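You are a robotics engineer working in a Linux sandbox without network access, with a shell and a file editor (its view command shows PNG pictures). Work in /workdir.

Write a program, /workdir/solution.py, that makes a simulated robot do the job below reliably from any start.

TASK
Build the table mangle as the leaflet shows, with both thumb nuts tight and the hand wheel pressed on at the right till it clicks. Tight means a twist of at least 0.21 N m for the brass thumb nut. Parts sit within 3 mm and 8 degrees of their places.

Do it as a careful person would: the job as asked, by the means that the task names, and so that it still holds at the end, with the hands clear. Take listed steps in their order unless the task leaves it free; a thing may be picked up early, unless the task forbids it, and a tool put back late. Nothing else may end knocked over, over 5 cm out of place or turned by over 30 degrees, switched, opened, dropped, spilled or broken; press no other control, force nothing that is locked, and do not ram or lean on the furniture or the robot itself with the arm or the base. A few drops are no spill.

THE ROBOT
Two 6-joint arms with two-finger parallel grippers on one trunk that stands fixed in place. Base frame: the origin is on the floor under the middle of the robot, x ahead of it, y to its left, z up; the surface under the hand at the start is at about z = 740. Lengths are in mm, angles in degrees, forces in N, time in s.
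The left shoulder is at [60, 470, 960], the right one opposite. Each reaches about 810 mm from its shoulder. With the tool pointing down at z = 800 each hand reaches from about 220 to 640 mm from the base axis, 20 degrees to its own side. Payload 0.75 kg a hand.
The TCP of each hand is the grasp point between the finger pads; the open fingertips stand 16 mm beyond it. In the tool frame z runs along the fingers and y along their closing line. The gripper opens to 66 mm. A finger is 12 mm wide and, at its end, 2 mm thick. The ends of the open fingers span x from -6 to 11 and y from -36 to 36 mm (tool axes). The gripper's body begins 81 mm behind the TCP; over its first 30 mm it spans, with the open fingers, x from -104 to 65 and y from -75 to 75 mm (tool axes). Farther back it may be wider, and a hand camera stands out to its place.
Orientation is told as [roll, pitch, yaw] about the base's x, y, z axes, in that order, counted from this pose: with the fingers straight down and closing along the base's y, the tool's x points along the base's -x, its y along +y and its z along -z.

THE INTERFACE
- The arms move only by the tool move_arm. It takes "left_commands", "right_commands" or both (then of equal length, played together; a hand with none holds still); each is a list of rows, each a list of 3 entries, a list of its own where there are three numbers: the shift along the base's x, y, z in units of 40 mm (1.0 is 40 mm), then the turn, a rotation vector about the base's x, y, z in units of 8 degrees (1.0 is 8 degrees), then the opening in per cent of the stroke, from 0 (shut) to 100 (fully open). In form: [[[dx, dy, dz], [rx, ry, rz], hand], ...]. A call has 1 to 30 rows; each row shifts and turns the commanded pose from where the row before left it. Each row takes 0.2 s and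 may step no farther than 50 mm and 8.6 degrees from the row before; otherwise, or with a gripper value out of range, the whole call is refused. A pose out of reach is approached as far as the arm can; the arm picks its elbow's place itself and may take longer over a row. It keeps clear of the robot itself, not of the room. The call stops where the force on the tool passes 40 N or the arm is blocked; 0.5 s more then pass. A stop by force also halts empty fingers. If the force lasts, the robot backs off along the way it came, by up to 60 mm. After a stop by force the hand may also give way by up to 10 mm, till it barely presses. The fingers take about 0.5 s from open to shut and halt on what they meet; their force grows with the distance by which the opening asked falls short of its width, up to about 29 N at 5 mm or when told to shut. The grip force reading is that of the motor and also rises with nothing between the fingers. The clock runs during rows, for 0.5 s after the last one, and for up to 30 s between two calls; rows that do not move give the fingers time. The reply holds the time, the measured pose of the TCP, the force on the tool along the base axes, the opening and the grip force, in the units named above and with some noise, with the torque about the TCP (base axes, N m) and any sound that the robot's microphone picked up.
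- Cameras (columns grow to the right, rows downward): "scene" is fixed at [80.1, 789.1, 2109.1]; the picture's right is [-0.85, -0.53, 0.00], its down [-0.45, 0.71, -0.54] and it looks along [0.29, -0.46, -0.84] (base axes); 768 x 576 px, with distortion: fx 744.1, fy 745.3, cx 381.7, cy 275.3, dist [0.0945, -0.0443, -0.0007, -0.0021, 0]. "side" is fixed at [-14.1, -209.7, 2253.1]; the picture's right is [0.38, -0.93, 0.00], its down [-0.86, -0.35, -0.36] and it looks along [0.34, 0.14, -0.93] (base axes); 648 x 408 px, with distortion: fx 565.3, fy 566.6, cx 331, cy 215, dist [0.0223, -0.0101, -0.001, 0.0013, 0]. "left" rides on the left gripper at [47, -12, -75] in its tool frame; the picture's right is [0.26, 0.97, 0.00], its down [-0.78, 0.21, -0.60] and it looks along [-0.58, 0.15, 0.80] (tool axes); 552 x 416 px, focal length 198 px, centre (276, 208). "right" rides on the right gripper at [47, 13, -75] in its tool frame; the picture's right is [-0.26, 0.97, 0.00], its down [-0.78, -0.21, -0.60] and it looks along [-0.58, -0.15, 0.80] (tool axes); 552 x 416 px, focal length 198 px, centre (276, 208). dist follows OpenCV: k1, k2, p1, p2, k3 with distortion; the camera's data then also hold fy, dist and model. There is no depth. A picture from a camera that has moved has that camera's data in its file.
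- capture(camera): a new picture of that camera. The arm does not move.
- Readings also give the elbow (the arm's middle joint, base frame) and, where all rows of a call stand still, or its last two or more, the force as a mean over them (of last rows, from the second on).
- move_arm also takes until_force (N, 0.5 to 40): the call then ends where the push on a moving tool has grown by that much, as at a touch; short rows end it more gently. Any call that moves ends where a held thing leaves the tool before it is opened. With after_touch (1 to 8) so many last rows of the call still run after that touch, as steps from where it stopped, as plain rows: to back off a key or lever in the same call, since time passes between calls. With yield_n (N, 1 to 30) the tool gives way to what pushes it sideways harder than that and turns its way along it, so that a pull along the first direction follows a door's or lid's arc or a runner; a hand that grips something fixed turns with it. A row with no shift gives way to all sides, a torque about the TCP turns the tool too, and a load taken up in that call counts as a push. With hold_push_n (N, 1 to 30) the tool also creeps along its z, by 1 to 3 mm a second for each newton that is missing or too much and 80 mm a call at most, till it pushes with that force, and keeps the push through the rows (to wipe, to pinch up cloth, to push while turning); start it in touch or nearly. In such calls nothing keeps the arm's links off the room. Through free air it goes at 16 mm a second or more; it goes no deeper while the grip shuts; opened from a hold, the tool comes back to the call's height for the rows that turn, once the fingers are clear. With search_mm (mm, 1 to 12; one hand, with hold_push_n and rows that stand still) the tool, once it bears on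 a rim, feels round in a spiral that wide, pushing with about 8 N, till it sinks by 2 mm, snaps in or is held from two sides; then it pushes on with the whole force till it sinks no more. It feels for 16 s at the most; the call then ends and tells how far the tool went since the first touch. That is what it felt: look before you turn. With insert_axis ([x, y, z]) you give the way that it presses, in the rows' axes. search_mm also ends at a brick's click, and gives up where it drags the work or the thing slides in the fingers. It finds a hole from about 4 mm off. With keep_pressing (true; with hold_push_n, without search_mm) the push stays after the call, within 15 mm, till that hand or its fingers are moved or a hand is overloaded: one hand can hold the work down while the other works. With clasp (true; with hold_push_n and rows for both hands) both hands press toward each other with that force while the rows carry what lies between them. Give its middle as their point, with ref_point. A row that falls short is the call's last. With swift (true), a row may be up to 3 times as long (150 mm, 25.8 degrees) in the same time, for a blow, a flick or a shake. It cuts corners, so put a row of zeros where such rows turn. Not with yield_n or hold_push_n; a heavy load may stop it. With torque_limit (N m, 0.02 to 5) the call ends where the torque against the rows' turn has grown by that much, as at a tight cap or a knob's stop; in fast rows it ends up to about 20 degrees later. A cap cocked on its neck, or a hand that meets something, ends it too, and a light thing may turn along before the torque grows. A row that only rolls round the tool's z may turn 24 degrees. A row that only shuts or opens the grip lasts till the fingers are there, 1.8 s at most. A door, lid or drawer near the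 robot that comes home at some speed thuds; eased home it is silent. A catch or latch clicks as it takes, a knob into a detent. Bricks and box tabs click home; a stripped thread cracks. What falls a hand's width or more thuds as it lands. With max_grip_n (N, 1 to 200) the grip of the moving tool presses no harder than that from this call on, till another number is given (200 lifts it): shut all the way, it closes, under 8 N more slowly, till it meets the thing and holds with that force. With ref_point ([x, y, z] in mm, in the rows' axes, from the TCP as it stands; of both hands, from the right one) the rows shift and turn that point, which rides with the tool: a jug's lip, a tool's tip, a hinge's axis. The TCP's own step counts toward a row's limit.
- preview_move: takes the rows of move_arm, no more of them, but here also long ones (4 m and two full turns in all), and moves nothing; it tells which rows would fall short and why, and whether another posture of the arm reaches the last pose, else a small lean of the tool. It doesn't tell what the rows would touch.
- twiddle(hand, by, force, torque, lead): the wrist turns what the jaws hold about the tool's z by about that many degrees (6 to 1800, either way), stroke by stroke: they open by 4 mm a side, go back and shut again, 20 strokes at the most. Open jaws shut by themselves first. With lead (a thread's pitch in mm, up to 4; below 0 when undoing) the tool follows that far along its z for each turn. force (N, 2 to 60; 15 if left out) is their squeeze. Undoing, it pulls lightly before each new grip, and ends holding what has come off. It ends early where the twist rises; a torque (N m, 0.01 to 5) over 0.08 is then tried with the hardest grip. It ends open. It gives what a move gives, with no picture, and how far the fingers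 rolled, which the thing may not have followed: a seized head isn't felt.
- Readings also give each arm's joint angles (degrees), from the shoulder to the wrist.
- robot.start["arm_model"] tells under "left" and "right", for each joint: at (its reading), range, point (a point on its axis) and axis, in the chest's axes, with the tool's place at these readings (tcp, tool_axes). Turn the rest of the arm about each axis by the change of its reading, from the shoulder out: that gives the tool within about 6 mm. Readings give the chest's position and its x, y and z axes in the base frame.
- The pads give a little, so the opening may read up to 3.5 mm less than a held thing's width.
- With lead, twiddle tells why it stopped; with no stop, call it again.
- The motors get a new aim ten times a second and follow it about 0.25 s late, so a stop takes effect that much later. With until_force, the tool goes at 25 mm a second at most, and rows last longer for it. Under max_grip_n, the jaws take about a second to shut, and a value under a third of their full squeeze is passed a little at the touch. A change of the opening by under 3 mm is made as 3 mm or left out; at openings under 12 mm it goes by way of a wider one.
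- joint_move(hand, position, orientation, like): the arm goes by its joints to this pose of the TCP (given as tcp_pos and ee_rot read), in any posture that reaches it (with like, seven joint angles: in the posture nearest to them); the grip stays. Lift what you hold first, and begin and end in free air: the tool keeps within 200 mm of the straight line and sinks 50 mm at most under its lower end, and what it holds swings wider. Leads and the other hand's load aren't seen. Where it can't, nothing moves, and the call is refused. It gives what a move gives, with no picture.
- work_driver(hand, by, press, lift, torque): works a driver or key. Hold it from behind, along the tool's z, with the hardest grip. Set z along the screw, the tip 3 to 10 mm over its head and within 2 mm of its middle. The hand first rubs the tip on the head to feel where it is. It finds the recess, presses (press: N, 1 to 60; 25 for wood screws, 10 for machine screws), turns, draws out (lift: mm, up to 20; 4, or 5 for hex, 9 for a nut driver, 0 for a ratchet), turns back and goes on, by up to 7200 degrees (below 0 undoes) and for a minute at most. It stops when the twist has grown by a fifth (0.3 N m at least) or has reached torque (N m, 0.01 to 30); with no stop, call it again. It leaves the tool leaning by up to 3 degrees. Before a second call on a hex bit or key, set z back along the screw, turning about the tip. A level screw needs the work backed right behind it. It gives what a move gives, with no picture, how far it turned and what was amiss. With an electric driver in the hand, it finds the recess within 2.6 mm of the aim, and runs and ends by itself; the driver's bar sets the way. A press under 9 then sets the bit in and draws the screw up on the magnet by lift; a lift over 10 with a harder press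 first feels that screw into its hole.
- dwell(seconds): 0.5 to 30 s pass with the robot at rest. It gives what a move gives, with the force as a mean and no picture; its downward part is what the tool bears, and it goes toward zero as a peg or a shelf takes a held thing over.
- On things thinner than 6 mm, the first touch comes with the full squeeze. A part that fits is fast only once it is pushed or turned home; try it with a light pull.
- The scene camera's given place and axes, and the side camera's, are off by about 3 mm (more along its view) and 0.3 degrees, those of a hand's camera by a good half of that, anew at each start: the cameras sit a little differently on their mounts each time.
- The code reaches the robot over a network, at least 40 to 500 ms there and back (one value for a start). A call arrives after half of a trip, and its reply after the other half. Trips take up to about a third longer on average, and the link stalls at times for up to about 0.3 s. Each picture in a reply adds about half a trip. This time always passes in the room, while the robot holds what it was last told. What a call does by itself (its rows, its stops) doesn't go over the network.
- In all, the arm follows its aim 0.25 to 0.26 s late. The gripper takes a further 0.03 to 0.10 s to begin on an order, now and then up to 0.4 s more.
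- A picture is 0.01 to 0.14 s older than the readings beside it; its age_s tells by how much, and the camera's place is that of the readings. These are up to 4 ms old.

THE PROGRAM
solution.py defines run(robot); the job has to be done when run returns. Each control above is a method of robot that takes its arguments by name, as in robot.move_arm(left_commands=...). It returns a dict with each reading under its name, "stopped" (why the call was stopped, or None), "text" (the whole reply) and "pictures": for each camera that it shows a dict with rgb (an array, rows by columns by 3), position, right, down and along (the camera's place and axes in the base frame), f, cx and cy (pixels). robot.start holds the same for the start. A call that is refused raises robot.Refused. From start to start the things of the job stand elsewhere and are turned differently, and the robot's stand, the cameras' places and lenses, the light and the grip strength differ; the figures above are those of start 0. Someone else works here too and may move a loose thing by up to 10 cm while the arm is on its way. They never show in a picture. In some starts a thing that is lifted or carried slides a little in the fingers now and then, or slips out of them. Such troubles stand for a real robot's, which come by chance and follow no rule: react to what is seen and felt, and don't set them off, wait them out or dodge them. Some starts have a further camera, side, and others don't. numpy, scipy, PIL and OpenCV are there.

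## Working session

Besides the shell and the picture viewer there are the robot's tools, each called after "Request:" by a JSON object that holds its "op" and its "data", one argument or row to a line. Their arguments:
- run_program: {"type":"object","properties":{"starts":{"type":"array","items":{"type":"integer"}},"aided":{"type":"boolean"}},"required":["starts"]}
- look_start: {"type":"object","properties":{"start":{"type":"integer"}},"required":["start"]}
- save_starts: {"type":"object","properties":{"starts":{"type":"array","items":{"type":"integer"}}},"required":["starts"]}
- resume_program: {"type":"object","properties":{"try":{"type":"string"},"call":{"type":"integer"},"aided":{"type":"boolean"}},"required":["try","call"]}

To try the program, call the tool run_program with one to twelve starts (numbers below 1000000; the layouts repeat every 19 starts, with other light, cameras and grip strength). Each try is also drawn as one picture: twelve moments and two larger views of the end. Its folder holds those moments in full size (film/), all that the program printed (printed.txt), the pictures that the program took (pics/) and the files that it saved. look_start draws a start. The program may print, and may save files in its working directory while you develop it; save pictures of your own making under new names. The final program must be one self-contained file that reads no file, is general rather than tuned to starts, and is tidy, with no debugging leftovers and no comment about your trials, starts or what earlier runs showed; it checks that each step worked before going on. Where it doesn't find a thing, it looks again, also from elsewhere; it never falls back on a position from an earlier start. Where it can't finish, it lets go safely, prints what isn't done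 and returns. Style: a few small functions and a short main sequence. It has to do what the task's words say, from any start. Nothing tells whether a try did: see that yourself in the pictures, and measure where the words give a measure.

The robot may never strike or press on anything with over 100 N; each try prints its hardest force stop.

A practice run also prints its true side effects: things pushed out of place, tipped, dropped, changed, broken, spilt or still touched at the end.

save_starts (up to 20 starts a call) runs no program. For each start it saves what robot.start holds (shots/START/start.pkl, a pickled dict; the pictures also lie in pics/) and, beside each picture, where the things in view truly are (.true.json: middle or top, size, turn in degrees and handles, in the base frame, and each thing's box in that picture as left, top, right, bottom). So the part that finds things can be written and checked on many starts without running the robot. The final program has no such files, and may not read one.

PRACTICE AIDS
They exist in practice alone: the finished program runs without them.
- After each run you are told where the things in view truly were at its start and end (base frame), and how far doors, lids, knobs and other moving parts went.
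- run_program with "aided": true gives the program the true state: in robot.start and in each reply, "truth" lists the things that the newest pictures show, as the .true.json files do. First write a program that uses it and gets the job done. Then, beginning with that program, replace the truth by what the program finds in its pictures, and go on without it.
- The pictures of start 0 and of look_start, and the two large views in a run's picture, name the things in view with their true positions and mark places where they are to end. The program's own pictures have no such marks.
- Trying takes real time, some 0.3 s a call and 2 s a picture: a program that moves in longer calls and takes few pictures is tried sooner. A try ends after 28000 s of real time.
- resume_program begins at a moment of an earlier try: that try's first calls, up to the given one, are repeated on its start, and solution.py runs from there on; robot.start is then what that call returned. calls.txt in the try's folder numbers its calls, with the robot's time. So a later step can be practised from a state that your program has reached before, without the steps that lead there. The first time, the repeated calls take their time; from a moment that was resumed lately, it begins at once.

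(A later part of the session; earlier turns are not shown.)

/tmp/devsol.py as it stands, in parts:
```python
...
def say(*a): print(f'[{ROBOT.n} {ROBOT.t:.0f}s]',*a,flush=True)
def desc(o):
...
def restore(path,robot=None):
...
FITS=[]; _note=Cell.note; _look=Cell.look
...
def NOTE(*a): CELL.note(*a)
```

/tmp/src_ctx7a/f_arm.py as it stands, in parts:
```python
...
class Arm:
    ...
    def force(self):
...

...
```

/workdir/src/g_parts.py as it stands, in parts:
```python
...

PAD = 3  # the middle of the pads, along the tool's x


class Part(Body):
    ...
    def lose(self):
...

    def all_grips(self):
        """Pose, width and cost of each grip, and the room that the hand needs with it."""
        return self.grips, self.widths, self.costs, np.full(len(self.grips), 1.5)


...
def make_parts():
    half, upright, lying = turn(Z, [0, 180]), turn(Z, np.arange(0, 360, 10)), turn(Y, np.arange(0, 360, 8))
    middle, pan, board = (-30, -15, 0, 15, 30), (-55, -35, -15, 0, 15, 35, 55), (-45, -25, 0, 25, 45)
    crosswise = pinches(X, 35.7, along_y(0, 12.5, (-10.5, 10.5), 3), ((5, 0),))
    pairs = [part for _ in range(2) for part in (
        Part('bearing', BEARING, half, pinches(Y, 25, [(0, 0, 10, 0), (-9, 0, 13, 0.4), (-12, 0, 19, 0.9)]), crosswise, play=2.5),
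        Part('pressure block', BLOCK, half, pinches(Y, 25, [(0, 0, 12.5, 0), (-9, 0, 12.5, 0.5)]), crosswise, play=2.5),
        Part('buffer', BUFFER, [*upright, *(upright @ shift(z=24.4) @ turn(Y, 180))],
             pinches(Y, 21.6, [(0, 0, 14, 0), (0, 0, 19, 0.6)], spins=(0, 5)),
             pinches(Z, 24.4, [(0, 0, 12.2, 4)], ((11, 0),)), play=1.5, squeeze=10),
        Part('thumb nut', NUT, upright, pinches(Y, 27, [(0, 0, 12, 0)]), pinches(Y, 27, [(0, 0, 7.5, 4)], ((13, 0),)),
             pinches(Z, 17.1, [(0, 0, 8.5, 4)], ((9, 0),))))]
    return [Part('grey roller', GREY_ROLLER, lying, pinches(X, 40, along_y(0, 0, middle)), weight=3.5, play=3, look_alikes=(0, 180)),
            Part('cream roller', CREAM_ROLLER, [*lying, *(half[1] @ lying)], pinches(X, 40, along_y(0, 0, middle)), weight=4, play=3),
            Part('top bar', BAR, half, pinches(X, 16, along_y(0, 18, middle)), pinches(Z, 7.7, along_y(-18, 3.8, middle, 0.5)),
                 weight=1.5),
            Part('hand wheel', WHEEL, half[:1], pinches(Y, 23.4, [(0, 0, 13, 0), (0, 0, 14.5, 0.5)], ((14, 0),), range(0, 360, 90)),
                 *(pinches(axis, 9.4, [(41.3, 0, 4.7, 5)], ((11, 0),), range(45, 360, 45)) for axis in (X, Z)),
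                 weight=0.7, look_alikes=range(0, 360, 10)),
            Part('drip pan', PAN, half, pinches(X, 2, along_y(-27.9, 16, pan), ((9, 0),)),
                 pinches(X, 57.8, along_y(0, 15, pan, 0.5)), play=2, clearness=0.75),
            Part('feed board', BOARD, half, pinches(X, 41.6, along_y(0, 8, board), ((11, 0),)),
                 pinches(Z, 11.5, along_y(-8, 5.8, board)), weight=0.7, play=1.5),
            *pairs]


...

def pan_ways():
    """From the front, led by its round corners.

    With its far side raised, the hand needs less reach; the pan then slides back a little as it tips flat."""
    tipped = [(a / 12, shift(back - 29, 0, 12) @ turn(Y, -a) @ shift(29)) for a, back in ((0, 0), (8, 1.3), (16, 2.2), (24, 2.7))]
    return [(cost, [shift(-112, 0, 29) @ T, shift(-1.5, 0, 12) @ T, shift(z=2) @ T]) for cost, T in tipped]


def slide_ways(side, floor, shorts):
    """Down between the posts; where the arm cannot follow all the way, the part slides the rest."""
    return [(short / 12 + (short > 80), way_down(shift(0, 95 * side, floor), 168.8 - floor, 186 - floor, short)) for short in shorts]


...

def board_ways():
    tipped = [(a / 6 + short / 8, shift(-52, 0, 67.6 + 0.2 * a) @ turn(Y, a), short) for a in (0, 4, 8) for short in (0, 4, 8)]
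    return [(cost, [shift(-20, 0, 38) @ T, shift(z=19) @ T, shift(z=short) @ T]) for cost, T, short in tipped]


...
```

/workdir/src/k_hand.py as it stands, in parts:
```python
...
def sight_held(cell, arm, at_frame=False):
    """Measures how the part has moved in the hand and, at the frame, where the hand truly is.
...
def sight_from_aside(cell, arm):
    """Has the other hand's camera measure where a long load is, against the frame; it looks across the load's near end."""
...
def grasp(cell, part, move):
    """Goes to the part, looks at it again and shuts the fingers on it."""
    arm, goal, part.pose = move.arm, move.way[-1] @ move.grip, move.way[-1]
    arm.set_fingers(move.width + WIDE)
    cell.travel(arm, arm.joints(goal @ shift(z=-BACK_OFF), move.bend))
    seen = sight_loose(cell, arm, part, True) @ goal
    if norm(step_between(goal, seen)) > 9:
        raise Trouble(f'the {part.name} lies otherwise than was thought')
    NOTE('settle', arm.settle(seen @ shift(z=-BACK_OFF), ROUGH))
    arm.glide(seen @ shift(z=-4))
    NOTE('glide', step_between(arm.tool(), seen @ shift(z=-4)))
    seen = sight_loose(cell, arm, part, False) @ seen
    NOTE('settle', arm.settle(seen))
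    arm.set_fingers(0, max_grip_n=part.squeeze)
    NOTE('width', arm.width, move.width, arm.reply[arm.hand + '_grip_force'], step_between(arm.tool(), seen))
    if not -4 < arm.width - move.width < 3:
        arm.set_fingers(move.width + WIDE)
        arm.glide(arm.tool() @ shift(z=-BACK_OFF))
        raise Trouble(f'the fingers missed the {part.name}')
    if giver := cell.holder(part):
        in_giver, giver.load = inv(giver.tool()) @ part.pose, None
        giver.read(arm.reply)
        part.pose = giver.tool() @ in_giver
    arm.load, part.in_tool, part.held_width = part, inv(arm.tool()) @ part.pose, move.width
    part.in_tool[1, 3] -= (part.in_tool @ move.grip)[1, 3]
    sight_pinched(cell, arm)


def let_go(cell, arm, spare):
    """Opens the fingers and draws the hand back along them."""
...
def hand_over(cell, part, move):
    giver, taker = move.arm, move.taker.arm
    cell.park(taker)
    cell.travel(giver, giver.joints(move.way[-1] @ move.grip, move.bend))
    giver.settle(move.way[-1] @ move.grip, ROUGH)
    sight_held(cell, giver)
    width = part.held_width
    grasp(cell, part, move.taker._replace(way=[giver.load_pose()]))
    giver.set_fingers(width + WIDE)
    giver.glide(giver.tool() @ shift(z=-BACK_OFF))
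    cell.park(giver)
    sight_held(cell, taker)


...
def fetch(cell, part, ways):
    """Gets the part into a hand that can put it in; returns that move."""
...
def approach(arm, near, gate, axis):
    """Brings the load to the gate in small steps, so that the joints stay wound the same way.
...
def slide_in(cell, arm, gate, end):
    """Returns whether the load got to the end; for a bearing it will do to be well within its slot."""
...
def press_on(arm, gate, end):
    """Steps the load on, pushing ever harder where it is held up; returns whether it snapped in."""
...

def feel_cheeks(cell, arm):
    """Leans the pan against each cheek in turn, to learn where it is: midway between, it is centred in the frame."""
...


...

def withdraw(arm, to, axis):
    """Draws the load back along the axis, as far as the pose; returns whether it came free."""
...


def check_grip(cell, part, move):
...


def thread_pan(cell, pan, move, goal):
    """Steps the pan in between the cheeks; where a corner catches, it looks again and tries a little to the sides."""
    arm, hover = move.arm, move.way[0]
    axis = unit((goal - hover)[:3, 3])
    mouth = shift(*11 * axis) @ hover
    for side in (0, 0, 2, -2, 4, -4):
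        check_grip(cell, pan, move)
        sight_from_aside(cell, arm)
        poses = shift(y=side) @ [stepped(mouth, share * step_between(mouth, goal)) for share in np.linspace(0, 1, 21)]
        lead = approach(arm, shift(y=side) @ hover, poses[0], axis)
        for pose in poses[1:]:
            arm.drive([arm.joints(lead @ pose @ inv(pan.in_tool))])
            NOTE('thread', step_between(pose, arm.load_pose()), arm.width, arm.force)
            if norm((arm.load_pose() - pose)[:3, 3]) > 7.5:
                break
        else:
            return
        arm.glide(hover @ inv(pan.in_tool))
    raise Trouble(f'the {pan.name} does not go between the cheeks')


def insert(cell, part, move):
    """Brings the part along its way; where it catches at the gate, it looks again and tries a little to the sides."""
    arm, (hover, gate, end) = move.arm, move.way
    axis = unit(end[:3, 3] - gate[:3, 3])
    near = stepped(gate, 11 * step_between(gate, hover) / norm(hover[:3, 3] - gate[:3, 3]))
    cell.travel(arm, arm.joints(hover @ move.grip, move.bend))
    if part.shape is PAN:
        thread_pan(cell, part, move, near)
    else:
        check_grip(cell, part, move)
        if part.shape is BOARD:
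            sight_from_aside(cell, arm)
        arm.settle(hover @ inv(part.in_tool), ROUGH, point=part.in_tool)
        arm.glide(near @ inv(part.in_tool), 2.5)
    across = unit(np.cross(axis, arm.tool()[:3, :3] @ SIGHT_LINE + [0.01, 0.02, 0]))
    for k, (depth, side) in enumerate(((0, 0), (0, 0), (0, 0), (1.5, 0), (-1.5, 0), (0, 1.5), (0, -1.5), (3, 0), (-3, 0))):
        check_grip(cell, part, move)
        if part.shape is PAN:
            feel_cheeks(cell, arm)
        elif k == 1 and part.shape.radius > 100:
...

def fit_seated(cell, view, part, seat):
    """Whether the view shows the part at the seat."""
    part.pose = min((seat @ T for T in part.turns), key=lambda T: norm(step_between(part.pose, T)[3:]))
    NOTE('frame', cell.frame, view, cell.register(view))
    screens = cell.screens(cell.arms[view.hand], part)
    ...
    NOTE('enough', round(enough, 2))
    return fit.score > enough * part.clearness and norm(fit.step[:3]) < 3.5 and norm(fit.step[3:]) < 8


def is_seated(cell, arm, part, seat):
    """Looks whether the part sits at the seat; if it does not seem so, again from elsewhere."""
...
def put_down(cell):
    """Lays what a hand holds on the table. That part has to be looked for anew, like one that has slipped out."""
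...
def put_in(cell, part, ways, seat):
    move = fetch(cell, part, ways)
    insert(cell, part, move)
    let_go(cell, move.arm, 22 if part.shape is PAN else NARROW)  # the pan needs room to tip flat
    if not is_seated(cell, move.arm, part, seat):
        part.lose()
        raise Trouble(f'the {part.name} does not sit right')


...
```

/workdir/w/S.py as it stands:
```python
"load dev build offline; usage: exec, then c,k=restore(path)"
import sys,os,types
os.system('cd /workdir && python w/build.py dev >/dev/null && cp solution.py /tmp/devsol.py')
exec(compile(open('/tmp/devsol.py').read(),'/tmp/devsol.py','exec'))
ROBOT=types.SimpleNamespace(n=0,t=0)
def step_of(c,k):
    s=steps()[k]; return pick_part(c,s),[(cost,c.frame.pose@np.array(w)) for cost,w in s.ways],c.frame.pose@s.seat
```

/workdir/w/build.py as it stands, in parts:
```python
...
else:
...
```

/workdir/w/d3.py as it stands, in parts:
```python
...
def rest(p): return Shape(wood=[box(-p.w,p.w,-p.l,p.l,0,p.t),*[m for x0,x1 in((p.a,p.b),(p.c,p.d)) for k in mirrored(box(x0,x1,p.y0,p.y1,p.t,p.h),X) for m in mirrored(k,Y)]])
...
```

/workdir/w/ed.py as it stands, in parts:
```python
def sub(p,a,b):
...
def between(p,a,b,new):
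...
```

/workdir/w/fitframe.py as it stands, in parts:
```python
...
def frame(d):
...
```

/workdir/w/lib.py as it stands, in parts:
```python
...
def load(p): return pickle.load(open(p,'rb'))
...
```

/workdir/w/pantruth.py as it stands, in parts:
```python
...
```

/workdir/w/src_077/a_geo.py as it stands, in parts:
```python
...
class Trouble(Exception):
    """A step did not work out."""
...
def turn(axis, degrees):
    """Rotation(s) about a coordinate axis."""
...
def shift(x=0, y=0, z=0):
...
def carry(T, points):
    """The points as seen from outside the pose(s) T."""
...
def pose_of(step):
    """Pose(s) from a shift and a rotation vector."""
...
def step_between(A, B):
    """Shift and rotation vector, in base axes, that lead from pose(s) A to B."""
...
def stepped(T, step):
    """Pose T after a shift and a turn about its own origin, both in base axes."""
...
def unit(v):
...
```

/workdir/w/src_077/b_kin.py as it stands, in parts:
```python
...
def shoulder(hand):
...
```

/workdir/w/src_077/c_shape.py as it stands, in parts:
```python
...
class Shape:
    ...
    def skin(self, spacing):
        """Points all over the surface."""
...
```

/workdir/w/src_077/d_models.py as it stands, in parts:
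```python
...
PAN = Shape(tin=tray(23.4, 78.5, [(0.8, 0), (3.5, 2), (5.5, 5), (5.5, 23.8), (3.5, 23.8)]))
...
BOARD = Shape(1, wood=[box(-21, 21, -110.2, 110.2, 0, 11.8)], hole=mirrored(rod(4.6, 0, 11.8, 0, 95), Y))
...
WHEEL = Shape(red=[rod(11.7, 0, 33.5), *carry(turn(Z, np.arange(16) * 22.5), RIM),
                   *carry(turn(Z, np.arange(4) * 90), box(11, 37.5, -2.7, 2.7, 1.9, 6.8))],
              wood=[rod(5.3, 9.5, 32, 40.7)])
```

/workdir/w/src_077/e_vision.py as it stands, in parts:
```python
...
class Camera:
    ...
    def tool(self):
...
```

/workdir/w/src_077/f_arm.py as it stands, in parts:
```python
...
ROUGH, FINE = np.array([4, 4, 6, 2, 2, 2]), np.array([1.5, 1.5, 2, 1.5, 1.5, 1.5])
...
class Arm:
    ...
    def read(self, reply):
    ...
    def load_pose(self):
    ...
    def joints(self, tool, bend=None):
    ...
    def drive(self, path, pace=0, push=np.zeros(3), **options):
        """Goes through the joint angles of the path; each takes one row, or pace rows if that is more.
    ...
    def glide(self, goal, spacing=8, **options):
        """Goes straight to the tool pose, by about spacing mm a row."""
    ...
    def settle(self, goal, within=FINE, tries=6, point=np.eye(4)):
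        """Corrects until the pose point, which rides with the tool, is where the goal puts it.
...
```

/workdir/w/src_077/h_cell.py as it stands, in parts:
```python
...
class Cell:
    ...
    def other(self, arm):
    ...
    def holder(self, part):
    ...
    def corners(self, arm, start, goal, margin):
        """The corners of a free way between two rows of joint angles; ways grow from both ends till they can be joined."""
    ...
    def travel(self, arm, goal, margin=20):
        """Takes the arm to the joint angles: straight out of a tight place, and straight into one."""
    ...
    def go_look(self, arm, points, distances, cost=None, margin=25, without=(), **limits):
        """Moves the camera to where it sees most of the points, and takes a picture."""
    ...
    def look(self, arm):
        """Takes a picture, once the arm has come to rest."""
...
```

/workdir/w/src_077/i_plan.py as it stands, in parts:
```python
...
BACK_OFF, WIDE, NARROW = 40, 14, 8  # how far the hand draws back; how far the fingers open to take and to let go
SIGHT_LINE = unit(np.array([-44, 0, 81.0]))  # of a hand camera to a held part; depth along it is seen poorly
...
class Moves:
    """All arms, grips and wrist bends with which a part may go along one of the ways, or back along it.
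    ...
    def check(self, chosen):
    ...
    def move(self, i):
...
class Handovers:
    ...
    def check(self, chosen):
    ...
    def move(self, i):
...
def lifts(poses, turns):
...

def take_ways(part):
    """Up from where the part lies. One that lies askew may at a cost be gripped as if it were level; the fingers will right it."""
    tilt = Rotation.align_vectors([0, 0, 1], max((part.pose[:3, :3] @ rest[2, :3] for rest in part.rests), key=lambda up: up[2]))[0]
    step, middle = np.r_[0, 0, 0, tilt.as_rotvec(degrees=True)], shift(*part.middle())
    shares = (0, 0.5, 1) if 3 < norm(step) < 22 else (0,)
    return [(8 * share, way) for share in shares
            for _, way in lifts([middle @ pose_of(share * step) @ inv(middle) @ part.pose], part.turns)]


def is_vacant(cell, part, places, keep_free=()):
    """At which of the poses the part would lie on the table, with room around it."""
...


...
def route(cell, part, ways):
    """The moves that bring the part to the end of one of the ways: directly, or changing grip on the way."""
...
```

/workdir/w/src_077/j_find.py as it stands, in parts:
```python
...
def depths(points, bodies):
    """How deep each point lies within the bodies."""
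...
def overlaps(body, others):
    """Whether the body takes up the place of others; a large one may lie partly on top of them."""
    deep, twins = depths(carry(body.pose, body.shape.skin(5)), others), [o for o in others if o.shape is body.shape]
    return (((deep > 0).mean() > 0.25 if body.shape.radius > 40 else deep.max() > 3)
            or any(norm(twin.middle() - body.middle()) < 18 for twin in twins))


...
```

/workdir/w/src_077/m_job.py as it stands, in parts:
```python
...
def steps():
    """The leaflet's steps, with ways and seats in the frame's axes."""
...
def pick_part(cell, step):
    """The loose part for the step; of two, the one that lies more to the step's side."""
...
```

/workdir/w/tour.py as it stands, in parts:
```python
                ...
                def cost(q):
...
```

```bash
cd /workdir && cat > /tmp/e.py <<'EOF'
exec(open('/workdir/w/ed.py').read())
between('i_plan.py','def take_ways(part):','def is_vacant(','''def take_ways(part):
    """Up from where the part lies; at a cost, from where the shutting fingers will right it or, if it is the pan, tip it."""
    tilt = Rotation.align_vectors([0, 0, 1], max((part.pose[:3, :3] @ rest[2, :3] for rest in part.rests), key=lambda up: up[2]))[0]
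    step, middle = np.r_[0, 0, 0, tilt.as_rotvec(degrees=True)], shift(*part.middle())
    shares = (0, 0.5, 1) if 3 < norm(step) < 22 else (0,)
    return [(8 * share + tip / 2 + 8 * (tip > 0), way) for share in shares for tip in (PAN_TIPS if part.shape is PAN else (0,))
            for _, way in lifts([middle @ pose_of(share * step) @ inv(middle) @ part.pose], part.turns @ tipped(tip))]


''')
between('g_parts.py','def pan_ways():','def slide_ways(','''def tipped(angle):
    """The pan, turned about its near lower edge; with its far side raised, the hand needs less reach."""
    return shift(-29) @ turn(Y, -angle) @ shift(29)


def pan_ways():
    """From the front, led by its round corners."""
    return [(a / 12, [shift(x + back, 0, z) @ tipped(a) for x, z in ((-112, 41), (-1.5, 22), (0, 10.5))]) for a, back in PAN_TIPS.items()]


''')
sub('g_parts.py','''PAD = 3  # the middle of the pads, along the tool's x
''','''PAD = 3  # the middle of the pads, along the tool's x
PAN_TIPS = {0: 0, 8: 0.6, 16: 1.8, 24: 2.7}  # angles at which the pan may be set down, and how far it slides back as it tips flat
''')
sub('g_parts.py','''def board_ways():
    tipped = [(a / 6 + short / 8, shift(-52, 0, 67.6 + 0.2 * a) @ turn(Y, a), short) for a in (0, 4, 8) for short in (0, 4, 8)]
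    return [(cost, [shift(-20, 0, 38) @ T, shift(z=19) @ T, shift(z=short) @ T]) for cost, T, short in tipped]''','''def board_ways():
    ends = [(a / 6 + short / 8, shift(-52, 0, 67.6 + 0.2 * a) @ turn(Y, a), short) for a in (0, 4, 8) for short in (0, 4, 8)]
    return [(cost, [shift(-20, 0, 38) @ T, shift(z=19) @ T, shift(z=short) @ T]) for cost, T, short in ends]''')
sub('g_parts.py','''    def all_grips(self):''','''    def same_as(self, pose, near):
        """Of the poses that leave the part as the given one does, that which is turned least against near."""
        return min(pose @ self.turns, key=lambda T: norm(step_between(near, T)[3:]))

    def all_grips(self):''')
sub('k_hand.py','''    part.pose = min((seat @ T for T in part.turns), key=lambda T: norm(step_between(part.pose, T)[3:]))
''','''    part.pose = part.same_as(seat, part.pose)
''')
sub('k_hand.py','''    arm, goal, part.pose = move.arm, move.way[-1] @ move.grip, move.way[-1]
''','''    arm, goal, part.pose = move.arm, move.way[-1] @ move.grip, part.same_as(part.pose, move.way[-1])
''')
sub('k_hand.py','''    if giver := cell.holder(part):
        in_giver''','''    part.pose = seen @ inv(move.grip)
    if giver := cell.holder(part):
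        in_giver''')
between('k_hand.py','def feel_cheeks(','def withdraw(','')
between('k_hand.py','def thread_pan(','def fit_seated(','''def thread_pan(cell, pan, move, goal):
    """Steps the pan in between the cheeks; where a corner catches, it looks again and tries a little to the sides."""
    arm, hover = move.arm, move.way[0]
    axis = unit((goal - hover)[:3, 3])
    mouth = shift(*11 * axis) @ hover
    for side in (0, 0, 2, -2, 4, -4):
        check_grip(cell, pan, move)
        sight_from_aside(cell, arm)
        poses = shift(y=side) @ [stepped(mouth, share * step_between(mouth, goal)) for share in np.linspace(0, 1, 21)]
        lead = approach(arm, shift(y=side) @ hover, poses[0], axis)
        for pose in poses[1:]:
            arm.drive([arm.joints(lead @ pose @ inv(pan.in_tool))])
            NOTE('thread', step_between(pose, arm.load_pose()), arm.width, arm.force)
            if norm((arm.load_pose() - pose)[:3, 3]) > 7.5:
                break
        else:
            return
        arm.glide(hover @ inv(pan.in_tool))
    raise Trouble(f'the {pan.name} does not go between the cheeks')


def feel_cheeks(cell, arm):
    """Leans the pan against each cheek in turn, to learn where it is: midway between, it is centred in the frame."""
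    q, stops = arm.q, []
    sideways = unit(np.cross([0, 0, 1], arm.tool()[:3, 3] - shoulder(arm.hand)))
    for push in (-2.5, 2.5):
        arm.drive([q], pace=4, push=push * sideways)
        stops.append((inv(cell.frame.pose) @ arm.load_pose())[1, 3])
        NOTE('cheek', stops[-1], arm.force)
    arm.drive([q], pace=4)
    arm.load.in_tool = inv(arm.tool()) @ shift(y=-np.mean(stops)) @ arm.load_pose()


def lower(arm, gate, end, lead):
    """Steers the load down from the gate till it touches, at about the end's height; returns how far it is off the end."""
    free, height = arm.force[2], (gate - end)[2, 3]
    for depth in np.arange(2, height + 7, 1.5):
        arm.drive([arm.joints(shift(z=-depth) @ lead @ gate @ inv(arm.load.in_tool))])
        lead = shift(*0.3 * (gate - arm.load_pose())[:2, 3]) @ lead
        NOTE('lower', depth, step_between(end, arm.load_pose()), arm.force[2] - free)
        if depth > height - 4 and arm.force[2] - free > 3.5:
            break
    NOTE('down', step_between(end, arm.load_pose()))
    return (arm.load_pose() - end)[:3, 3]


def insert_pan(cell, pan, move, near):
    """Sets the pan on the base, again and again till it is right on its place: nothing centres it."""
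    arm, (_, gate, end) = move.arm, move.way
    thread_pan(cell, pan, move, near)
    for _ in range(9):
        check_grip(cell, pan, move)
        feel_cheeks(cell, arm)
        off = lower(arm, gate, end, approach(arm, near, gate, np.array([0, 0, -1])))
        if norm(off[:2]) < 1.4 and off[2] < 5 and sight_held(cell, arm):
            return
        arm.glide(gate @ inv(pan.in_tool), 4)
    raise Trouble(f'the {pan.name} does not come down on its place')


def insert(cell, part, move, near):
    """Brings the part along its way; where it catches at the gate, it looks again and tries a little to the sides."""
    arm, (hover, gate, end) = move.arm, move.way
    check_grip(cell, part, move)
    if part.shape is BOARD:
        sight_from_aside(cell, arm)
    arm.settle(hover @ inv(part.in_tool), ROUGH, point=part.in_tool)
    arm.glide(near @ inv(part.in_tool), 2.5)
    axis = unit(end[:3, 3] - gate[:3, 3])
    across = unit(np.cross(axis, arm.tool()[:3, :3] @ SIGHT_LINE + [0.01, 0.02, 0]))
    for k, (depth, side) in enumerate(((0, 0), (0, 0), (0, 0), (1.5, 0), (-1.5, 0), (0, 1.5), (0, -1.5), (3, 0), (-3, 0))):
        check_grip(cell, part, move)
        if k == 1 and part.shape.radius > 100:
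            sight_from_aside(cell, arm)
        aside = shift(*depth * np.cross(axis, across) + side * across)
        aside = approach(arm, aside @ near, aside @ gate, axis) @ aside
        with contextlib.suppress(Stopped):
            if press_on(arm, *aside @ [gate, end]) if part.shape is WHEEL else slide_in(cell, arm, *aside @ [gate, end]):
                return
        NOTE('poke')
        if not withdraw(arm, near, axis):
            return
    raise Trouble(f'the {part.name} does not go in')


''')
sub('k_hand.py','''    move = fetch(cell, part, ways)
    insert(cell, part, move)
    let_go(cell, move.arm, 22 if part.shape is PAN else NARROW)  # the pan needs room to tip flat
    if not is_seated(cell, move.arm, part, seat):''','''    move = fetch(cell, part, ways)
    arm, (hover, gate, _) = move.arm, move.way
    near = stepped(gate, 11 * step_between(gate, hover) / norm(hover[:3, 3] - gate[:3, 3]))
    cell.travel(arm, arm.joints(hover @ move.grip, move.bend))
    (insert_pan if part.shape is PAN else insert)(cell, part, move, near)
    let_go(cell, arm, 22 if part.shape is PAN else NARROW)  # the pan needs room to tip flat
    if not is_seated(cell, arm, part, seat):''')
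EOF
python /tmp/e.py; grep -n 'insert(\|put_in\|go_in\|tipped' src/*.py; cat src/l_fasten.py src/l_rest.py
```

```text
src/d_models.py:30:    sections = carry(turn(Z, angles), np.insert(profile, 1, 0, axis=1)) + centres[:, None]
src/f_arm.py:139:                                          orientation=angles.tolist(), like=np.insert(aim, 2, 0).tolist())
src/g_parts.py:45:            tipped = Rotation.align_vectors([0, 0, -1], downs[i])[0].as_rotvec(degrees=True)
src/g_parts.py:46:            rests[heights[i]] = pose_of(np.r_[0, 0, heights[i], tipped]) @ shift(*-centre)
src/g_parts.py:100:def tipped(angle):
src/g_parts.py:107:    return [(a / 12, [shift(x + back, 0, z) @ tipped(a) for x, z in ((-112, 41), (-1.5, 22), (0, 10.5))]) for a, back in PAN_TIPS.items()]
src/i_plan.py:47:            tools = np.insert(way, -1, (way[:, -2] + way[:, -1]) / 2, axis=1) @ self.grips[g, None]
src/i_plan.py:122:            after.insert(0, least_by(into, after[0] + cost, size)[out])
src/i_plan.py:145:            for _, way in lifts([middle @ pose_of(share * step) @ inv(middle) @ part.pose], part.turns @ tipped(tip))]
src/k_hand.py:351:def insert(cell, part, move, near):
src/k_hand.py:442:def put_in(cell, part, ways, seat):
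src/k_hand.py:461:                put_in(cell, part, ways, seat)
# ---------------------------------------------------------------- screwing

PITCH, THREAD_LENGTH, STROKE_STEP, NUT_WIDTH = 1.0, 6.0, 4, 27
TIGHT = 0.27  # N m; the task's twist, with a margin for the reading


def longest_run(flags, most):
    """Indices of the longest run of true flags; of its middle, if it is longer than most."""
    runs = [list(run) for flag, run in itertools.groupby(range(len(flags)), flags.__getitem__) if flag]
    run = max(runs, key=len, default=[])
    return run[max(0, (len(run) - most) // 2):][:most]


def plan_stroke(cell, nut, seat):
    """The arm, its bend and the tool poses of the longest clockwise stroke about the stud."""
    strokes, around = [], seat @ turn(Z, -np.arange(0, 480, STROKE_STEP)) @ shift(z=13)
    nut.pose = seat
    for arm, bend, roll, tilt in itertools.product(cell.arms.values(), (1, -1), (0, 180), range(0, 90, 4)):
        tools = around @ turn(Y, 180 - tilt) @ turn(Z, roll) @ shift(-PAD, 0, -10)
        q, clear = arm.joints(tools, bend), arm.joints(shift(z=THREAD_LENGTH) @ tools @ shift(z=-BACK_OFF), bend)
        good = ((leeway(q) > 2) & (leeway(clear) > 0) & (q[:, 2] > 27) & (q[:, 1] < 65)
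                & (abs(np.gradient(q, axis=0)).max(1) < 15) & (abs(clear - q).max(1) < 45))
        if good.any():
            good[good] = cell.room(arm, q[good], NUT_WIDTH + WIDE, 4, with_other=False) > 2
            run = longest_run(good, 30)
            strokes.append((len(run) - tilt / 30, arm, bend, tools[run]))
    merit, *stroke = max(strokes, key=lambda stroke: stroke[0], default=[0])
    if merit < 6:
        raise Trouble(f'no arm can turn the {nut.name}')
    return stroke


def twist(arm, seat):
    """The torque on the hand about the stud, the friction of the joints included."""
    return arm.torque[2] + np.cross((arm.tool() - seat)[:3, 3], arm.force)[2] / 1000


def bears_twist(arm, seat, path, friction):
    """Twists the nut ever harder; returns whether it comes to resist with the torque asked."""
    arm.set_fingers(0)
    for q in path[2:14:2]:
        arm.drive([q])
        NOTE('twist', round(twist(arm, seat) - friction, 2), round(friction, 2), arm.torque[2], arm.force, arm.width)
        if twist(arm, seat) - friction > TIGHT:
            return True
    return False


def screw_down(cell, nut, seat):
    """Turns the nut stroke by stroke; returns whether it has come down and has twice proved tight."""
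    arm, bend, tools = plan_stroke(cell, nut, seat)
    NOTE('stroke', arm.hand, bend, len(tools), np.degrees(np.arccos(-tools[0, 2, 2])))
    cell.park(cell.other(arm))
    arm.set_fingers(NUT_WIDTH + WIDE, max_grip_n=nut.squeeze)

    def stroke():
        return shift(z=max(THREAD_LENGTH - PITCH * nut.turns_done, 0)) @ tools

    cell.travel(arm, arm.joints(stroke()[0] @ shift(z=-BACK_OFF), bend))
    arm.glide(stroke()[0])
    resists, proofs, frictions, met = False, 0, [0.1], True
    while proofs < 2 and met and nut.turns_done < 10:
        path = arm.joints(stroke())
        arm.settle(stroke()[0], np.array([3, 3, 3.5, 4, 4, 4]), 3)
        try:
            if resists:
                resists = bears_twist(arm, seat, path, np.median(frictions))
                proofs = (proofs + 1) * resists
            else:
                arm.drive(path[1:], fingers=0, torque_limit=TIGHT)
                resists = twist(arm, seat) > np.median(frictions) + TIGHT / 2
                frictions += [] if resists else [twist(arm, seat)]
        except Stopped:
            resists = True
        reached, met = norm(path - arm.q, axis=1).argmin(), arm.width > NUT_WIDTH - 7
        nut.turns_done += max(reached, 3) * STROKE_STEP / 360
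        NOTE('turn', round(nut.turns_done, 2), reached, round(twist(arm, seat), 2), arm.torque[2], arm.force, arm.width)
        arm.drive(path[reached::-1], fingers=NUT_WIDTH + WIDE)
    arm.glide(stroke()[0] @ shift(z=-BACK_OFF))
    if proofs == 2:
        return is_seated(cell, arm, nut, seat)
    nut.turns_done, nut.seated = 0, is_seated(cell, arm, nut, seat @ shift(z=THREAD_LENGTH / 2))
    if not nut.seated:
        nut.lose()
    return False


def fasten(cell, nut, ways, seat):
    """Sets the nut on its stud and screws it down; after any trouble, it goes on from where the nut is."""
    for _ in range(4):
        if not nut.seated:
            mount(cell, nut, ways, seat)
        try:
            if screw_down(cell, nut, seat @ shift(z=-THREAD_LENGTH)):
                return
        except Trouble as trouble:
            print(trouble)
    raise Trouble(f'the {nut.name} did not come tight')
# ---------------------------------------------------------------- bringing the rollers within reach


def set_aside(cell, part, keep_free):
    """Lays the part down near where it lies, clear of the bodies."""
    steps = grid(240, 20)
    places = pose_of(steps) @ part.pose
    order = np.argsort(norm(steps, axis=1))
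    places = places[order[is_vacant(cell, part, places[order], keep_free)]][:12]
    if not len(places):
        raise Trouble(f'there is no room to set the {part.name} aside')
    lay(cell, part, fetch(cell, part, lifts(places, part.turns[:1])))


def slide_rest(cell, riders, step):
    """Slides the rest over the table by the step, holding the nearest roller down in it."""
    handle = min(riders[1:], key=lambda roller: roller.middle()[0])
    ways = [(0, [pose_of(step) @ handle.pose @ T, handle.pose @ T]) for T in handle.turns]
    moves = Moves('slide', cell, handle, handle.all_grips(), ways, WIDE)
    found = cheapest(np.zeros(2 * len(handle.grips)), [(moves, moves.hold, moves.hold)], 20)[1]
    if not found:
        raise Trouble('no arm can slide the roller rest')
    arm = found[0].arm
    NOTE('move', found[0])
    cell.park(cell.other(arm))
    grasp(cell, handle, found[0])
    arm.load, start = None, arm.tool()
    try:
        arm.glide(pose_of(step) @ start, 4, push=np.array([0, 0, -8]))
        NOTE('slid', step_between(start, arm.tool()), step, arm.force)
    finally:
        for body in riders:
            body.pose = shift(*step_between(start, arm.tool())[:2]) @ body.pose
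        arm.drive([arm.q], fingers=handle.held_width + WIDE)
        arm.glide(arm.tool() @ shift(z=-BACK_OFF))


def bring_near(cell, roller):
    """Gets the rest to where an arm can lift the roller off it, as near to its first place as may be."""
    riders = [cell.rest] + [part for part in cell.things() if part.shape in ROLLERS and not cell.holder(part)
                            and norm(part.middle() - cell.rest.middle()) < 70]
    steps = grid(150, 5)
    reach = np.min([norm((roller.middle() - shoulder(hand))[:2] + steps[:, :2], axis=1) for hand in SIDE], axis=0)
    astray, still = norm((cell.rest.pose - cell.rest_home)[:3, 3] + steps[:, :3], axis=1), ~steps.any(1)
    costs = np.where(reach < roller.lifting_reach + 5 * still, astray - 36 * still, np.inf)
    if roller not in riders or still[costs.argmin()]:
        return

    def brushes(thing, steps):
        return np.min([gaps(body.shape, pose_of(steps * share) @ body.pose, [thing], 8)
                       for body in riders for share in (0.25, 0.5, 0.75, 1)], axis=0) < 7

    loose = [part for part in cell.things(*riders) if part in cell.parts and not part.seated]
    for thing in cell.things(*riders):
        costs[brushes(thing, steps)] += 15 if thing in loose else np.inf
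    if costs.min() == np.inf:
        raise Trouble('there is no room to slide the roller rest')
    step = steps[costs.argmin()]
    NOTE('rest step', step, [part.name for part in loose if brushes(part, step[None])])
    for part in loose:
        if brushes(part, step[None]):
            set_aside(cell, part, [Body(body.shape, pose_of(step) @ body.pose) for body in riders])
    slide_rest(cell, riders, step)
```

```bash
cd /workdir && cat > /tmp/e.py <<'EOF'
exec(open('/workdir/w/ed.py').read())
sub('g_parts.py','''            tipped = Rotation.align_vectors([0, 0, -1], downs[i])[0].as_rotvec(degrees=True)
            rests[heights[i]] = pose_of(np.r_[0, 0, heights[i], tipped])''','''            lean = Rotation.align_vectors([0, 0, -1], downs[i])[0].as_rotvec(degrees=True)
            rests[heights[i]] = pose_of(np.r_[0, 0, heights[i], lean])''')
sub('g_parts.py','''    return [(a / 12, [shift(x + back, 0, z) @ tipped(a) for x, z in ((-112, 41), (-1.5, 22), (0, 10.5))]) for a, back in PAN_TIPS.items()]''',
'''    line = np.array([shift(-112, 0, 41), shift(-0.7, 0, 24), shift(z=10.5)])
    return [(a / 12, shift(back) @ line @ tipped(a)) for a, back in PAN_TIPS.items()]''')
sub('k_hand.py','''    width = part.held_width
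    grasp(cell, part, move.taker._replace(way=[giver.load_pose()]))''','''    width, part.pose = part.held_width, giver.load_pose()
    grasp(cell, part, move.taker._replace(way=[part.pose]))''')
EOF
python /tmp/e.py
cat > w/panexp.py <<'EOF'
def is_seated(cell, arm, part, seat):
    for j in range(4):
        view = cell.look(arm) if j==0 else cell.go_look(arm, carry(seat, part.shape.skin(12)), (130, 200), flattest=(0,35,55,55)[j], steepest=(0,55,85,85)[j])
        fit_seated(cell, view, part, seat)
        FITS[-1]['truth']=[t for t in ROBOT.truth if t['name']=='drip pan']; FITS[-1]['j']=j
    return False
def carry_out(cell, step):
    part, seat = pick_part(cell, step), cell.frame.pose @ step.seat
    for bias in (4, -4, 3, 0):
        ways = [(cost, shift(bias) @ cell.frame.pose @ np.array(way)) for cost, way in step.ways]
        try:
            say('BIAS',bias)
            put_down(cell)
            put_in(cell, part, ways, seat)
        except Trouble as t: say('TROUBLE',t)
EOF
w/go.sh "$(cat w/pantruth.py w/panexp.py)"
```

```text
2411 lines
```

Request:
{"op": "run_program", "data": {
  "starts": [177,176,166],
  "aided": true
}}

```text
start 177: the program ran to its end; ended at 363 s after 227 calls; force stops 0; side effects: none; picture: runs/079_start177/film.png
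truly, at the start (base frame, mm): drip pan middle [436.0, -271.0, 752.0], turned -80.0 degrees; wooden bearing middle [406.0, 271.0, 753.0], turned -59.0 degrees; pressure block middle [461.0, 168.0, 754.0], turned -83.0 degrees; rubber buffer middle [506.0, -192.0, 752.0], turned -88.0 degrees; wooden bearing middle [389.0, 177.0, 753.0], turned -110.0 degrees; pressure block middle [381.0, 58.0, 754.0], turned -102.0 degrees; rubber buffer middle [475.0, -32.0, 752.0], turned -126.0 degrees; grey roller middle [775.0, 299.0, 768.0], turned -152.0 degrees; cream roller middle [694.0, 271.0, 768.0], turned 28.0 degrees; top bar middle [524.0, 339.0, 753.0], turned -117.0 degrees; feed board middle [372.0, 459.0, 746.0], turned -93.0 degrees; brass thumb nut middle [596.0, -118.0, 748.0], turned -79.0 degrees; brass thumb nut middle [426.0, -145.0, 748.0], turned -70.0 degrees; hand wheel middle [598.0, -295.0, 757.0], turned -108.0 degrees
truly, at the end (base frame, mm): drip pan middle [593.0, 99.0, 766.0], turned -90.0 degrees; wooden bearing middle [406.0, 271.0, 753.0], turned -59.0 degrees; pressure block middle [461.0, 168.0, 754.0], turned -83.0 degrees; rubber buffer middle [506.0, -192.0, 752.0], turned -88.0 degrees; wooden bearing middle [389.0, 177.0, 753.0], turned -110.0 degrees; pressure block middle [381.0, 58.0, 754.0], turned -102.0 degrees; rubber buffer middle [475.0, -32.0, 752.0], turned -126.0 degrees; grey roller middle [775.0, 299.0, 768.0], turned -152.0 degrees; cream roller middle [694.0, 271.0, 768.0], turned 28.0 degrees; top bar middle [524.0, 339.0, 753.0], turned -117.0 degrees; feed board middle [372.0, 459.0, 746.0], turned -93.0 degrees; brass thumb nut middle [596.0, -118.0, 748.0], turned -79.0 degrees; brass thumb nut middle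 [426.0, -145.0, 748.0], turned -70.0 degrees; hand wheel middle [598.0, -295.0, 757.0], turned -108.0 degrees; roller rest middle [731.0, 291.0, 748.0], turned -62.0 degrees

start 176: the program ran to its end; ended at 370 s after 238 calls; force stops 0; side effects: none; picture: runs/079_start176/film.png
truly, at the start (base frame, mm): drip pan middle [433.0, -281.0, 752.0], turned -87.0 degrees; wooden bearing middle [531.0, 242.0, 753.0], turned -123.0 degrees; pressure block middle [485.0, 90.0, 754.0], turned -110.0 degrees; rubber buffer middle [511.0, 14.0, 752.0], turned -110.0 degrees; wooden bearing middle [469.0, 179.0, 753.0], turned -59.0 degrees; pressure block middle [433.0, -43.0, 754.0], turned -124.0 degrees; rubber buffer middle [425.0, 28.0, 752.0], turned -103.0 degrees; grey roller middle [706.0, 375.0, 768.0], turned -172.0 degrees; cream roller middle [620.0, 378.0, 768.0], turned 8.0 degrees; top bar middle [526.0, 425.0, 753.0], turned -85.0 degrees; feed board middle [420.0, 422.0, 746.0], turned -92.0 degrees; brass thumb nut middle [555.0, -201.0, 748.0], turned -106.0 degrees; brass thumb nut middle [588.0, -280.0, 748.0], turned -86.0 degrees; hand wheel middle [665.0, -178.0, 757.0], turned -66.0 degrees
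truly, at the end (base frame, mm): drip pan middle [640.0, 100.0, 764.0], turned -90.0 degrees; wooden bearing middle [531.0, 242.0, 753.0], turned -123.0 degrees; pressure block middle [485.0, 90.0, 754.0], turned -110.0 degrees; rubber buffer middle [511.0, 14.0, 752.0], turned -110.0 degrees; wooden bearing middle [469.0, 179.0, 753.0], turned -59.0 degrees; pressure block middle [433.0, -43.0, 754.0], turned -124.0 degrees; rubber buffer middle [425.0, 28.0, 752.0], turned -103.0 degrees; grey roller middle [706.0, 375.0, 768.0], turned -172.0 degrees; cream roller middle [620.0, 378.0, 768.0], turned 8.0 degrees; top bar middle [526.0, 425.0, 753.0], turned -85.0 degrees; feed board middle [420.0, 422.0, 746.0], turned -92.0 degrees; brass thumb nut middle [555.0, -201.0, 748.0], turned -106.0 degrees; brass thumb nut middle [588.0, -280.0, 748.0], turned -86.0 degrees; hand wheel middle [665.0, -178.0, 757.0], turned -66.0 degrees; roller rest middle [662.0, 384.0, 748.0], turned -82.0 degrees; mangle leaflet middle [847.0, -181.0, 873.0], turned -92.0 degrees

start 166: the program ran to its end; ended at 375 s after 242 calls; force stops 0; side effects: none; picture: runs/079_start166/film.png
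truly, at the start (base frame, mm): drip pan middle [435.0, -274.0, 752.0], turned -82.0 degrees; wooden bearing middle [378.0, 265.0, 753.0], turned -115.0 degrees; pressure block middle [375.0, 80.0, 754.0], turned -64.0 degrees; rubber buffer middle [377.0, 29.0, 752.0], turned -62.0 degrees; wooden bearing middle [450.0, 195.0, 753.0], turned -61.0 degrees; pressure block middle [434.0, 85.0, 754.0], turned -81.0 degrees; rubber buffer middle [578.0, -101.0, 752.0], turned -56.0 degrees; grey roller middle [759.0, 393.0, 768.0], turned 170.0 degrees; cream roller middle [678.0, 422.0, 768.0], turned -10.0 degrees; top bar middle [535.0, 453.0, 753.0], turned -74.0 degrees; feed board middle [406.0, 472.0, 746.0], turned -86.0 degrees; brass thumb nut middle [516.0, -100.0, 748.0], turned -112.0 degrees; brass thumb nut middle [512.0, -204.0, 748.0], turned -85.0 degrees; hand wheel middle [618.0, -285.0, 757.0], turned -85.0 degrees
truly, at the end (base frame, mm): drip pan middle [590.0, 100.0, 764.0], turned -90.0 degrees; wooden bearing middle [378.0, 265.0, 753.0], turned -115.0 degrees; pressure block middle [375.0, 80.0, 754.0], turned -64.0 degrees; rubber buffer middle [377.0, 29.0, 752.0], turned -62.0 degrees; wooden bearing middle [450.0, 195.0, 753.0], turned -61.0 degrees; pressure block middle [434.0, 85.0, 754.0], turned -81.0 degrees; rubber buffer middle [578.0, -101.0, 752.0], turned -56.0 degrees; grey roller middle [759.0, 393.0, 768.0], turned 170.0 degrees; cream roller middle [678.0, 422.0, 768.0], turned -10.0 degrees; top bar middle [535.0, 453.0, 753.0], turned -74.0 degrees; feed board middle [406.0, 472.0, 746.0], turned -86.0 degrees; brass thumb nut middle [516.0, -100.0, 748.0], turned -112.0 degrees; brass thumb nut middle [512.0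, -204.0, 748.0], turned -85.0 degrees; hand wheel middle [618.0, -285.0, 757.0], turned -85.0 degrees; roller rest middle [720.0, 415.0, 748.0], turned -100.0 degrees
```

```bash
cd /workdir && for s in 177 176 166; do echo "=== $s"; grep -E 'BIAS|TROUBLE|TRUTH (opened)|\] down|put:|take:|\] seat|Error|line' runs/079_start$s/printed.txt | sed -E 's/ sd \[.*//; s/ +/ /g; s/^\[([0-9]+) [0-9]+s\]/\1/; s/\.0,/,/g; s/ est .*//; s/drip pan //' | cut -c1-130; done
```

```text
=== 177
93 BIAS 4
93 take:r c0.5 w2 t0 az90v L33 z0
113 TRUTH opened [381, -79, 752.0] -110.0 0 [740, 764.0]
114 take:l c1.2 w2 t12 az-110v L4 z0
135 put:l c2.4 w2 t15 az-56v L8 z15
194 down [ 0.9 -1. -0. -0.1 -0.1 0. ]
197 TRUTH opened [593, 99, 766.0] -90.0 5 [752, 781.0]
199 seat left 0.61 284 [ 3. -0.6 2.1 -0.5 -1.6 -0.7]
202 seat left 0.72 364 [ 3.8 -1.7 2.6 0.4 -5.1 0.3]
205 seat left 0.63 361 [ 3.3 -1.3 2.6 0.2 -2.4 -0.2]
207 seat left 0.68 377 [ 3.5 -1.1 2.4 0.1 -4.1 0.1]
207 TROUBLE the does not sit right
207 BIAS -4
227 TROUBLE no way to bring the to its place
227 BIAS 3
227 TROUBLE no way to bring the to its place
227 BIAS 0
227 TROUBLE no way to bring the to its place
=== 176
98 BIAS 4
98 take:r c1.0 w2 t54 az94v L29 z0
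144 put:l c3.4 w2 t30 az-38^ L11 z22
203 down [ 0.1 0.5 0.8 -0.1 -0.1 0.2]
206 TRUTH opened [640, 100, 764.0] -90.0 0 [752, 776.0]
208 seat left 0.65 189 [ 1.3 -0.5 -2.3 1.1 0.9 0.3]
212 seat left 0.54 306 [ 1.3 -0.6 -0.8 1.4 -0.5 1.3]
216 seat left 0.63 365 [ 1.1 0.5 -0.5 -0.1 0.4 -0.2]
218 seat left 0.66 378 [ 0.7 -0.1 -0.6 0.4 0.5 0.2]
218 TROUBLE the does not sit right
218 BIAS -4
237 TROUBLE no way to bring the to its place
237 BIAS 3
237 TROUBLE no way to bring the to its place
237 BIAS 0
237 TROUBLE no way to bring the to its place
=== 166
96 BIAS 4
96 take:r c0.5 w2 t0 az143v L33 z0
118 TRUTH opened [368, -94, 752.0] -90.0 0 [740, 764.0]
119 take:l c1.0 w2 t12 az-90v L6 z0
140 put:l c2.7 w2 t14 az-56v L8 z15
212 down [-0.6 -1.2 0.5 -0.3 -0.3 0.2]
215 TRUTH opened [590, 100, 764.0] -90.0 0 [752, 776.0]
217 seat left 0.59 202 [ 0. -0.6 -1.4 -1.1 1. -0.4]
221 seat left 0.49 274 [ 0.2 -0.4 -0.5 0.1 0.3 -0. ]
223 seat left 0.59 334 [ 0.1 -0.1 0.1 0.1 3.3 -0.2]
225 seat left 0.63 382 [ 0.6 -0.4 -1.2 0.1 -1.3 0.1]
225 TROUBLE the does not sit right
225 BIAS -4
242 TROUBLE no way to bring the to its place
242 BIAS 3
242 TROUBLE no way to bring the to its place
242 BIAS 0
242 TROUBLE no way to bring the to its place
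```

```bash
cd /workdir && cat > /tmp/t.py <<'EOF'
exec(open('/workdir/w/S.py').read())
for run in ('079_start177','079_start176'):
    c,k=restore(f'/workdir/runs/{run}/snap_1.pkl')
    pan=[p for p in c.parts if p.shape is PAN][0]; pan.pose=c.frame.pose@shift(z=10.5)
    W=take_ways(pan); m=Moves('take',c,pan,pan.all_grips(),W,WIDE)
    print(run,len(m.cost),np.bincount(m.way,minlength=len(W)))
    hope=m.cost.copy(); m.check(np.arange(len(m.cost))); ok=np.isfinite(m.cost); print('ok',np.bincount(m.way[ok],minlength=len(W)),np.sort(m.cost)[:5])
    for i in np.argsort(m.cost)[:3]: print(desc(m.move(i)))
    st=steps()[0]; ways=[(cost,c.frame.pose@np.array(w)) for cost,w in st.ways]
    t=time.time()
    try: print([desc(x) for x in route(c,pan,ways)])
    except Trouble as e: print(e)
    print(time.time()-t)
EOF
python /tmp/t.py; grep -E 'merits|flat|propped' runs/079_start17[67]/printed.txt | sed -E 's/ +/ /g' | cut -c1-200
```

```text
079_start177 2533 [321 179 518  26 676   0 813   0]
ok [  1   0  11   0  88   0 201   0] [ 3.3 13.1 13.3 13.6 14.3]
take:l c3.3 w2 t18 az-90v L1 z11
take:l c13.1 w2 t14 az-57v L9 z15
take:l c13.3 w2 t20 az-67v L9 z15
['take:l c3.3 w2 t18 az-90v L1 z11', 'put:l c2.9 w2 t20 az-67v L9 z15']
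1.0263476371765137
079_start176 1220 [ 24   0 170   0 420   0 606   0]
ok [  0   0   0   0  26   0 109   0] [17.2 17.2 17.3 17.4 17.5]
take:l c17.2 w2 t24 az-50v L6 z19
take:l c17.2 w2 t20 az-37v L6 z19
take:l c17.3 w2 t20 az-37v L3 z19
['take:l c17.2 w2 t24 az-50v L6 z19', 'put:l c3.4 w2 t24 az-50v L6 z19']
2.5200812816619873
runs/079_start176/printed.txt:[237 370s] flat drip pan left 0.59 487 [ 3. -9. -1.5 -0.1 0.4 1.9] sd [0.3 0.2 0.4 0.3 0.3 0.3]
runs/079_start176/printed.txt:[237 370s] propped drip pan left 0.60 559 [ 0. -0. 0.1 -0.1 0.1 -0. ] sd [0.4 0.2 0.4 0.4 0.5 0.4]
runs/079_start176/printed.txt:[237 370s] merits [-115, 238, 314] 234 814 [646.5 99.1 761.5] [646.4 100. 762.4]
runs/079_start177/printed.txt:[227 363s] flat drip pan left 0.66 624 [-10. -7.1 3.8 -0.1 -0.1 1.4] sd [0.2 0.2 0.3 0.3 0.3 0.2]
runs/079_start177/printed.txt:[227 363s] propped drip pan left 0.66 659 [-0. 0.1 0. 0. 0. 0. ] sd [0.2 0.2 0.3 0.4 0.4 0.3]
runs/079_start177/printed.txt:[227 363s] merits [-2, 117, 330] 383 930 [597.1 95.7 766.9] [596.6 95.8 767.2]
```

```bash
cd /workdir && cat > /tmp/e.py <<'EOF'
exec(open('/workdir/w/ed.py').read())
sub('j_find.py','''    deep, twins = depths(carry(body.pose, body.shape.skin(5)), others), [o for o in others if o.shape is body.shape]
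    return (((deep > 0).mean() > 0.25 if body.shape.radius > 40 else deep.max() > 3)
''','''    large, twins = body.shape.radius > 40, [other for other in others if other.shape is body.shape]
    deep = depths(carry(shift(z=2.5 * large) @ body.pose, body.shape.skin(5)), others)
    return (((deep > 0).mean() > 0.25 if large else deep.max() > 3)
''')
sub('k_hand.py','''    return fit.score > enough * part.clearness and norm(fit.step[:3]) < 3.5 and norm(fit.step[3:]) < 8
''','''    off = fit.step[:3] * ([1.4, 1.3, 0.8] if part.shape is PAN else 1)
    return fit.score > enough * part.clearness and norm(off) < 3.5 and norm(fit.step[3:]) < 8
''')
sub('k_hand.py','''    if not is_seated(cell, arm, part, seat):
        part.lose()
''','''    if not is_seated(cell, arm, part, seat):
        if part.shape is not PAN:  # which lies on the base, if not quite on its place
            part.lose()
''')
EOF
python /tmp/e.py; sed -i 's/for bias in (4, -4, 3, 0)/for bias in (-3.5, 5, 0)/' w/panexp.py; w/go.sh "$(cat w/pantruth.py w/panexp.py)"
```

```text
2414 lines
```

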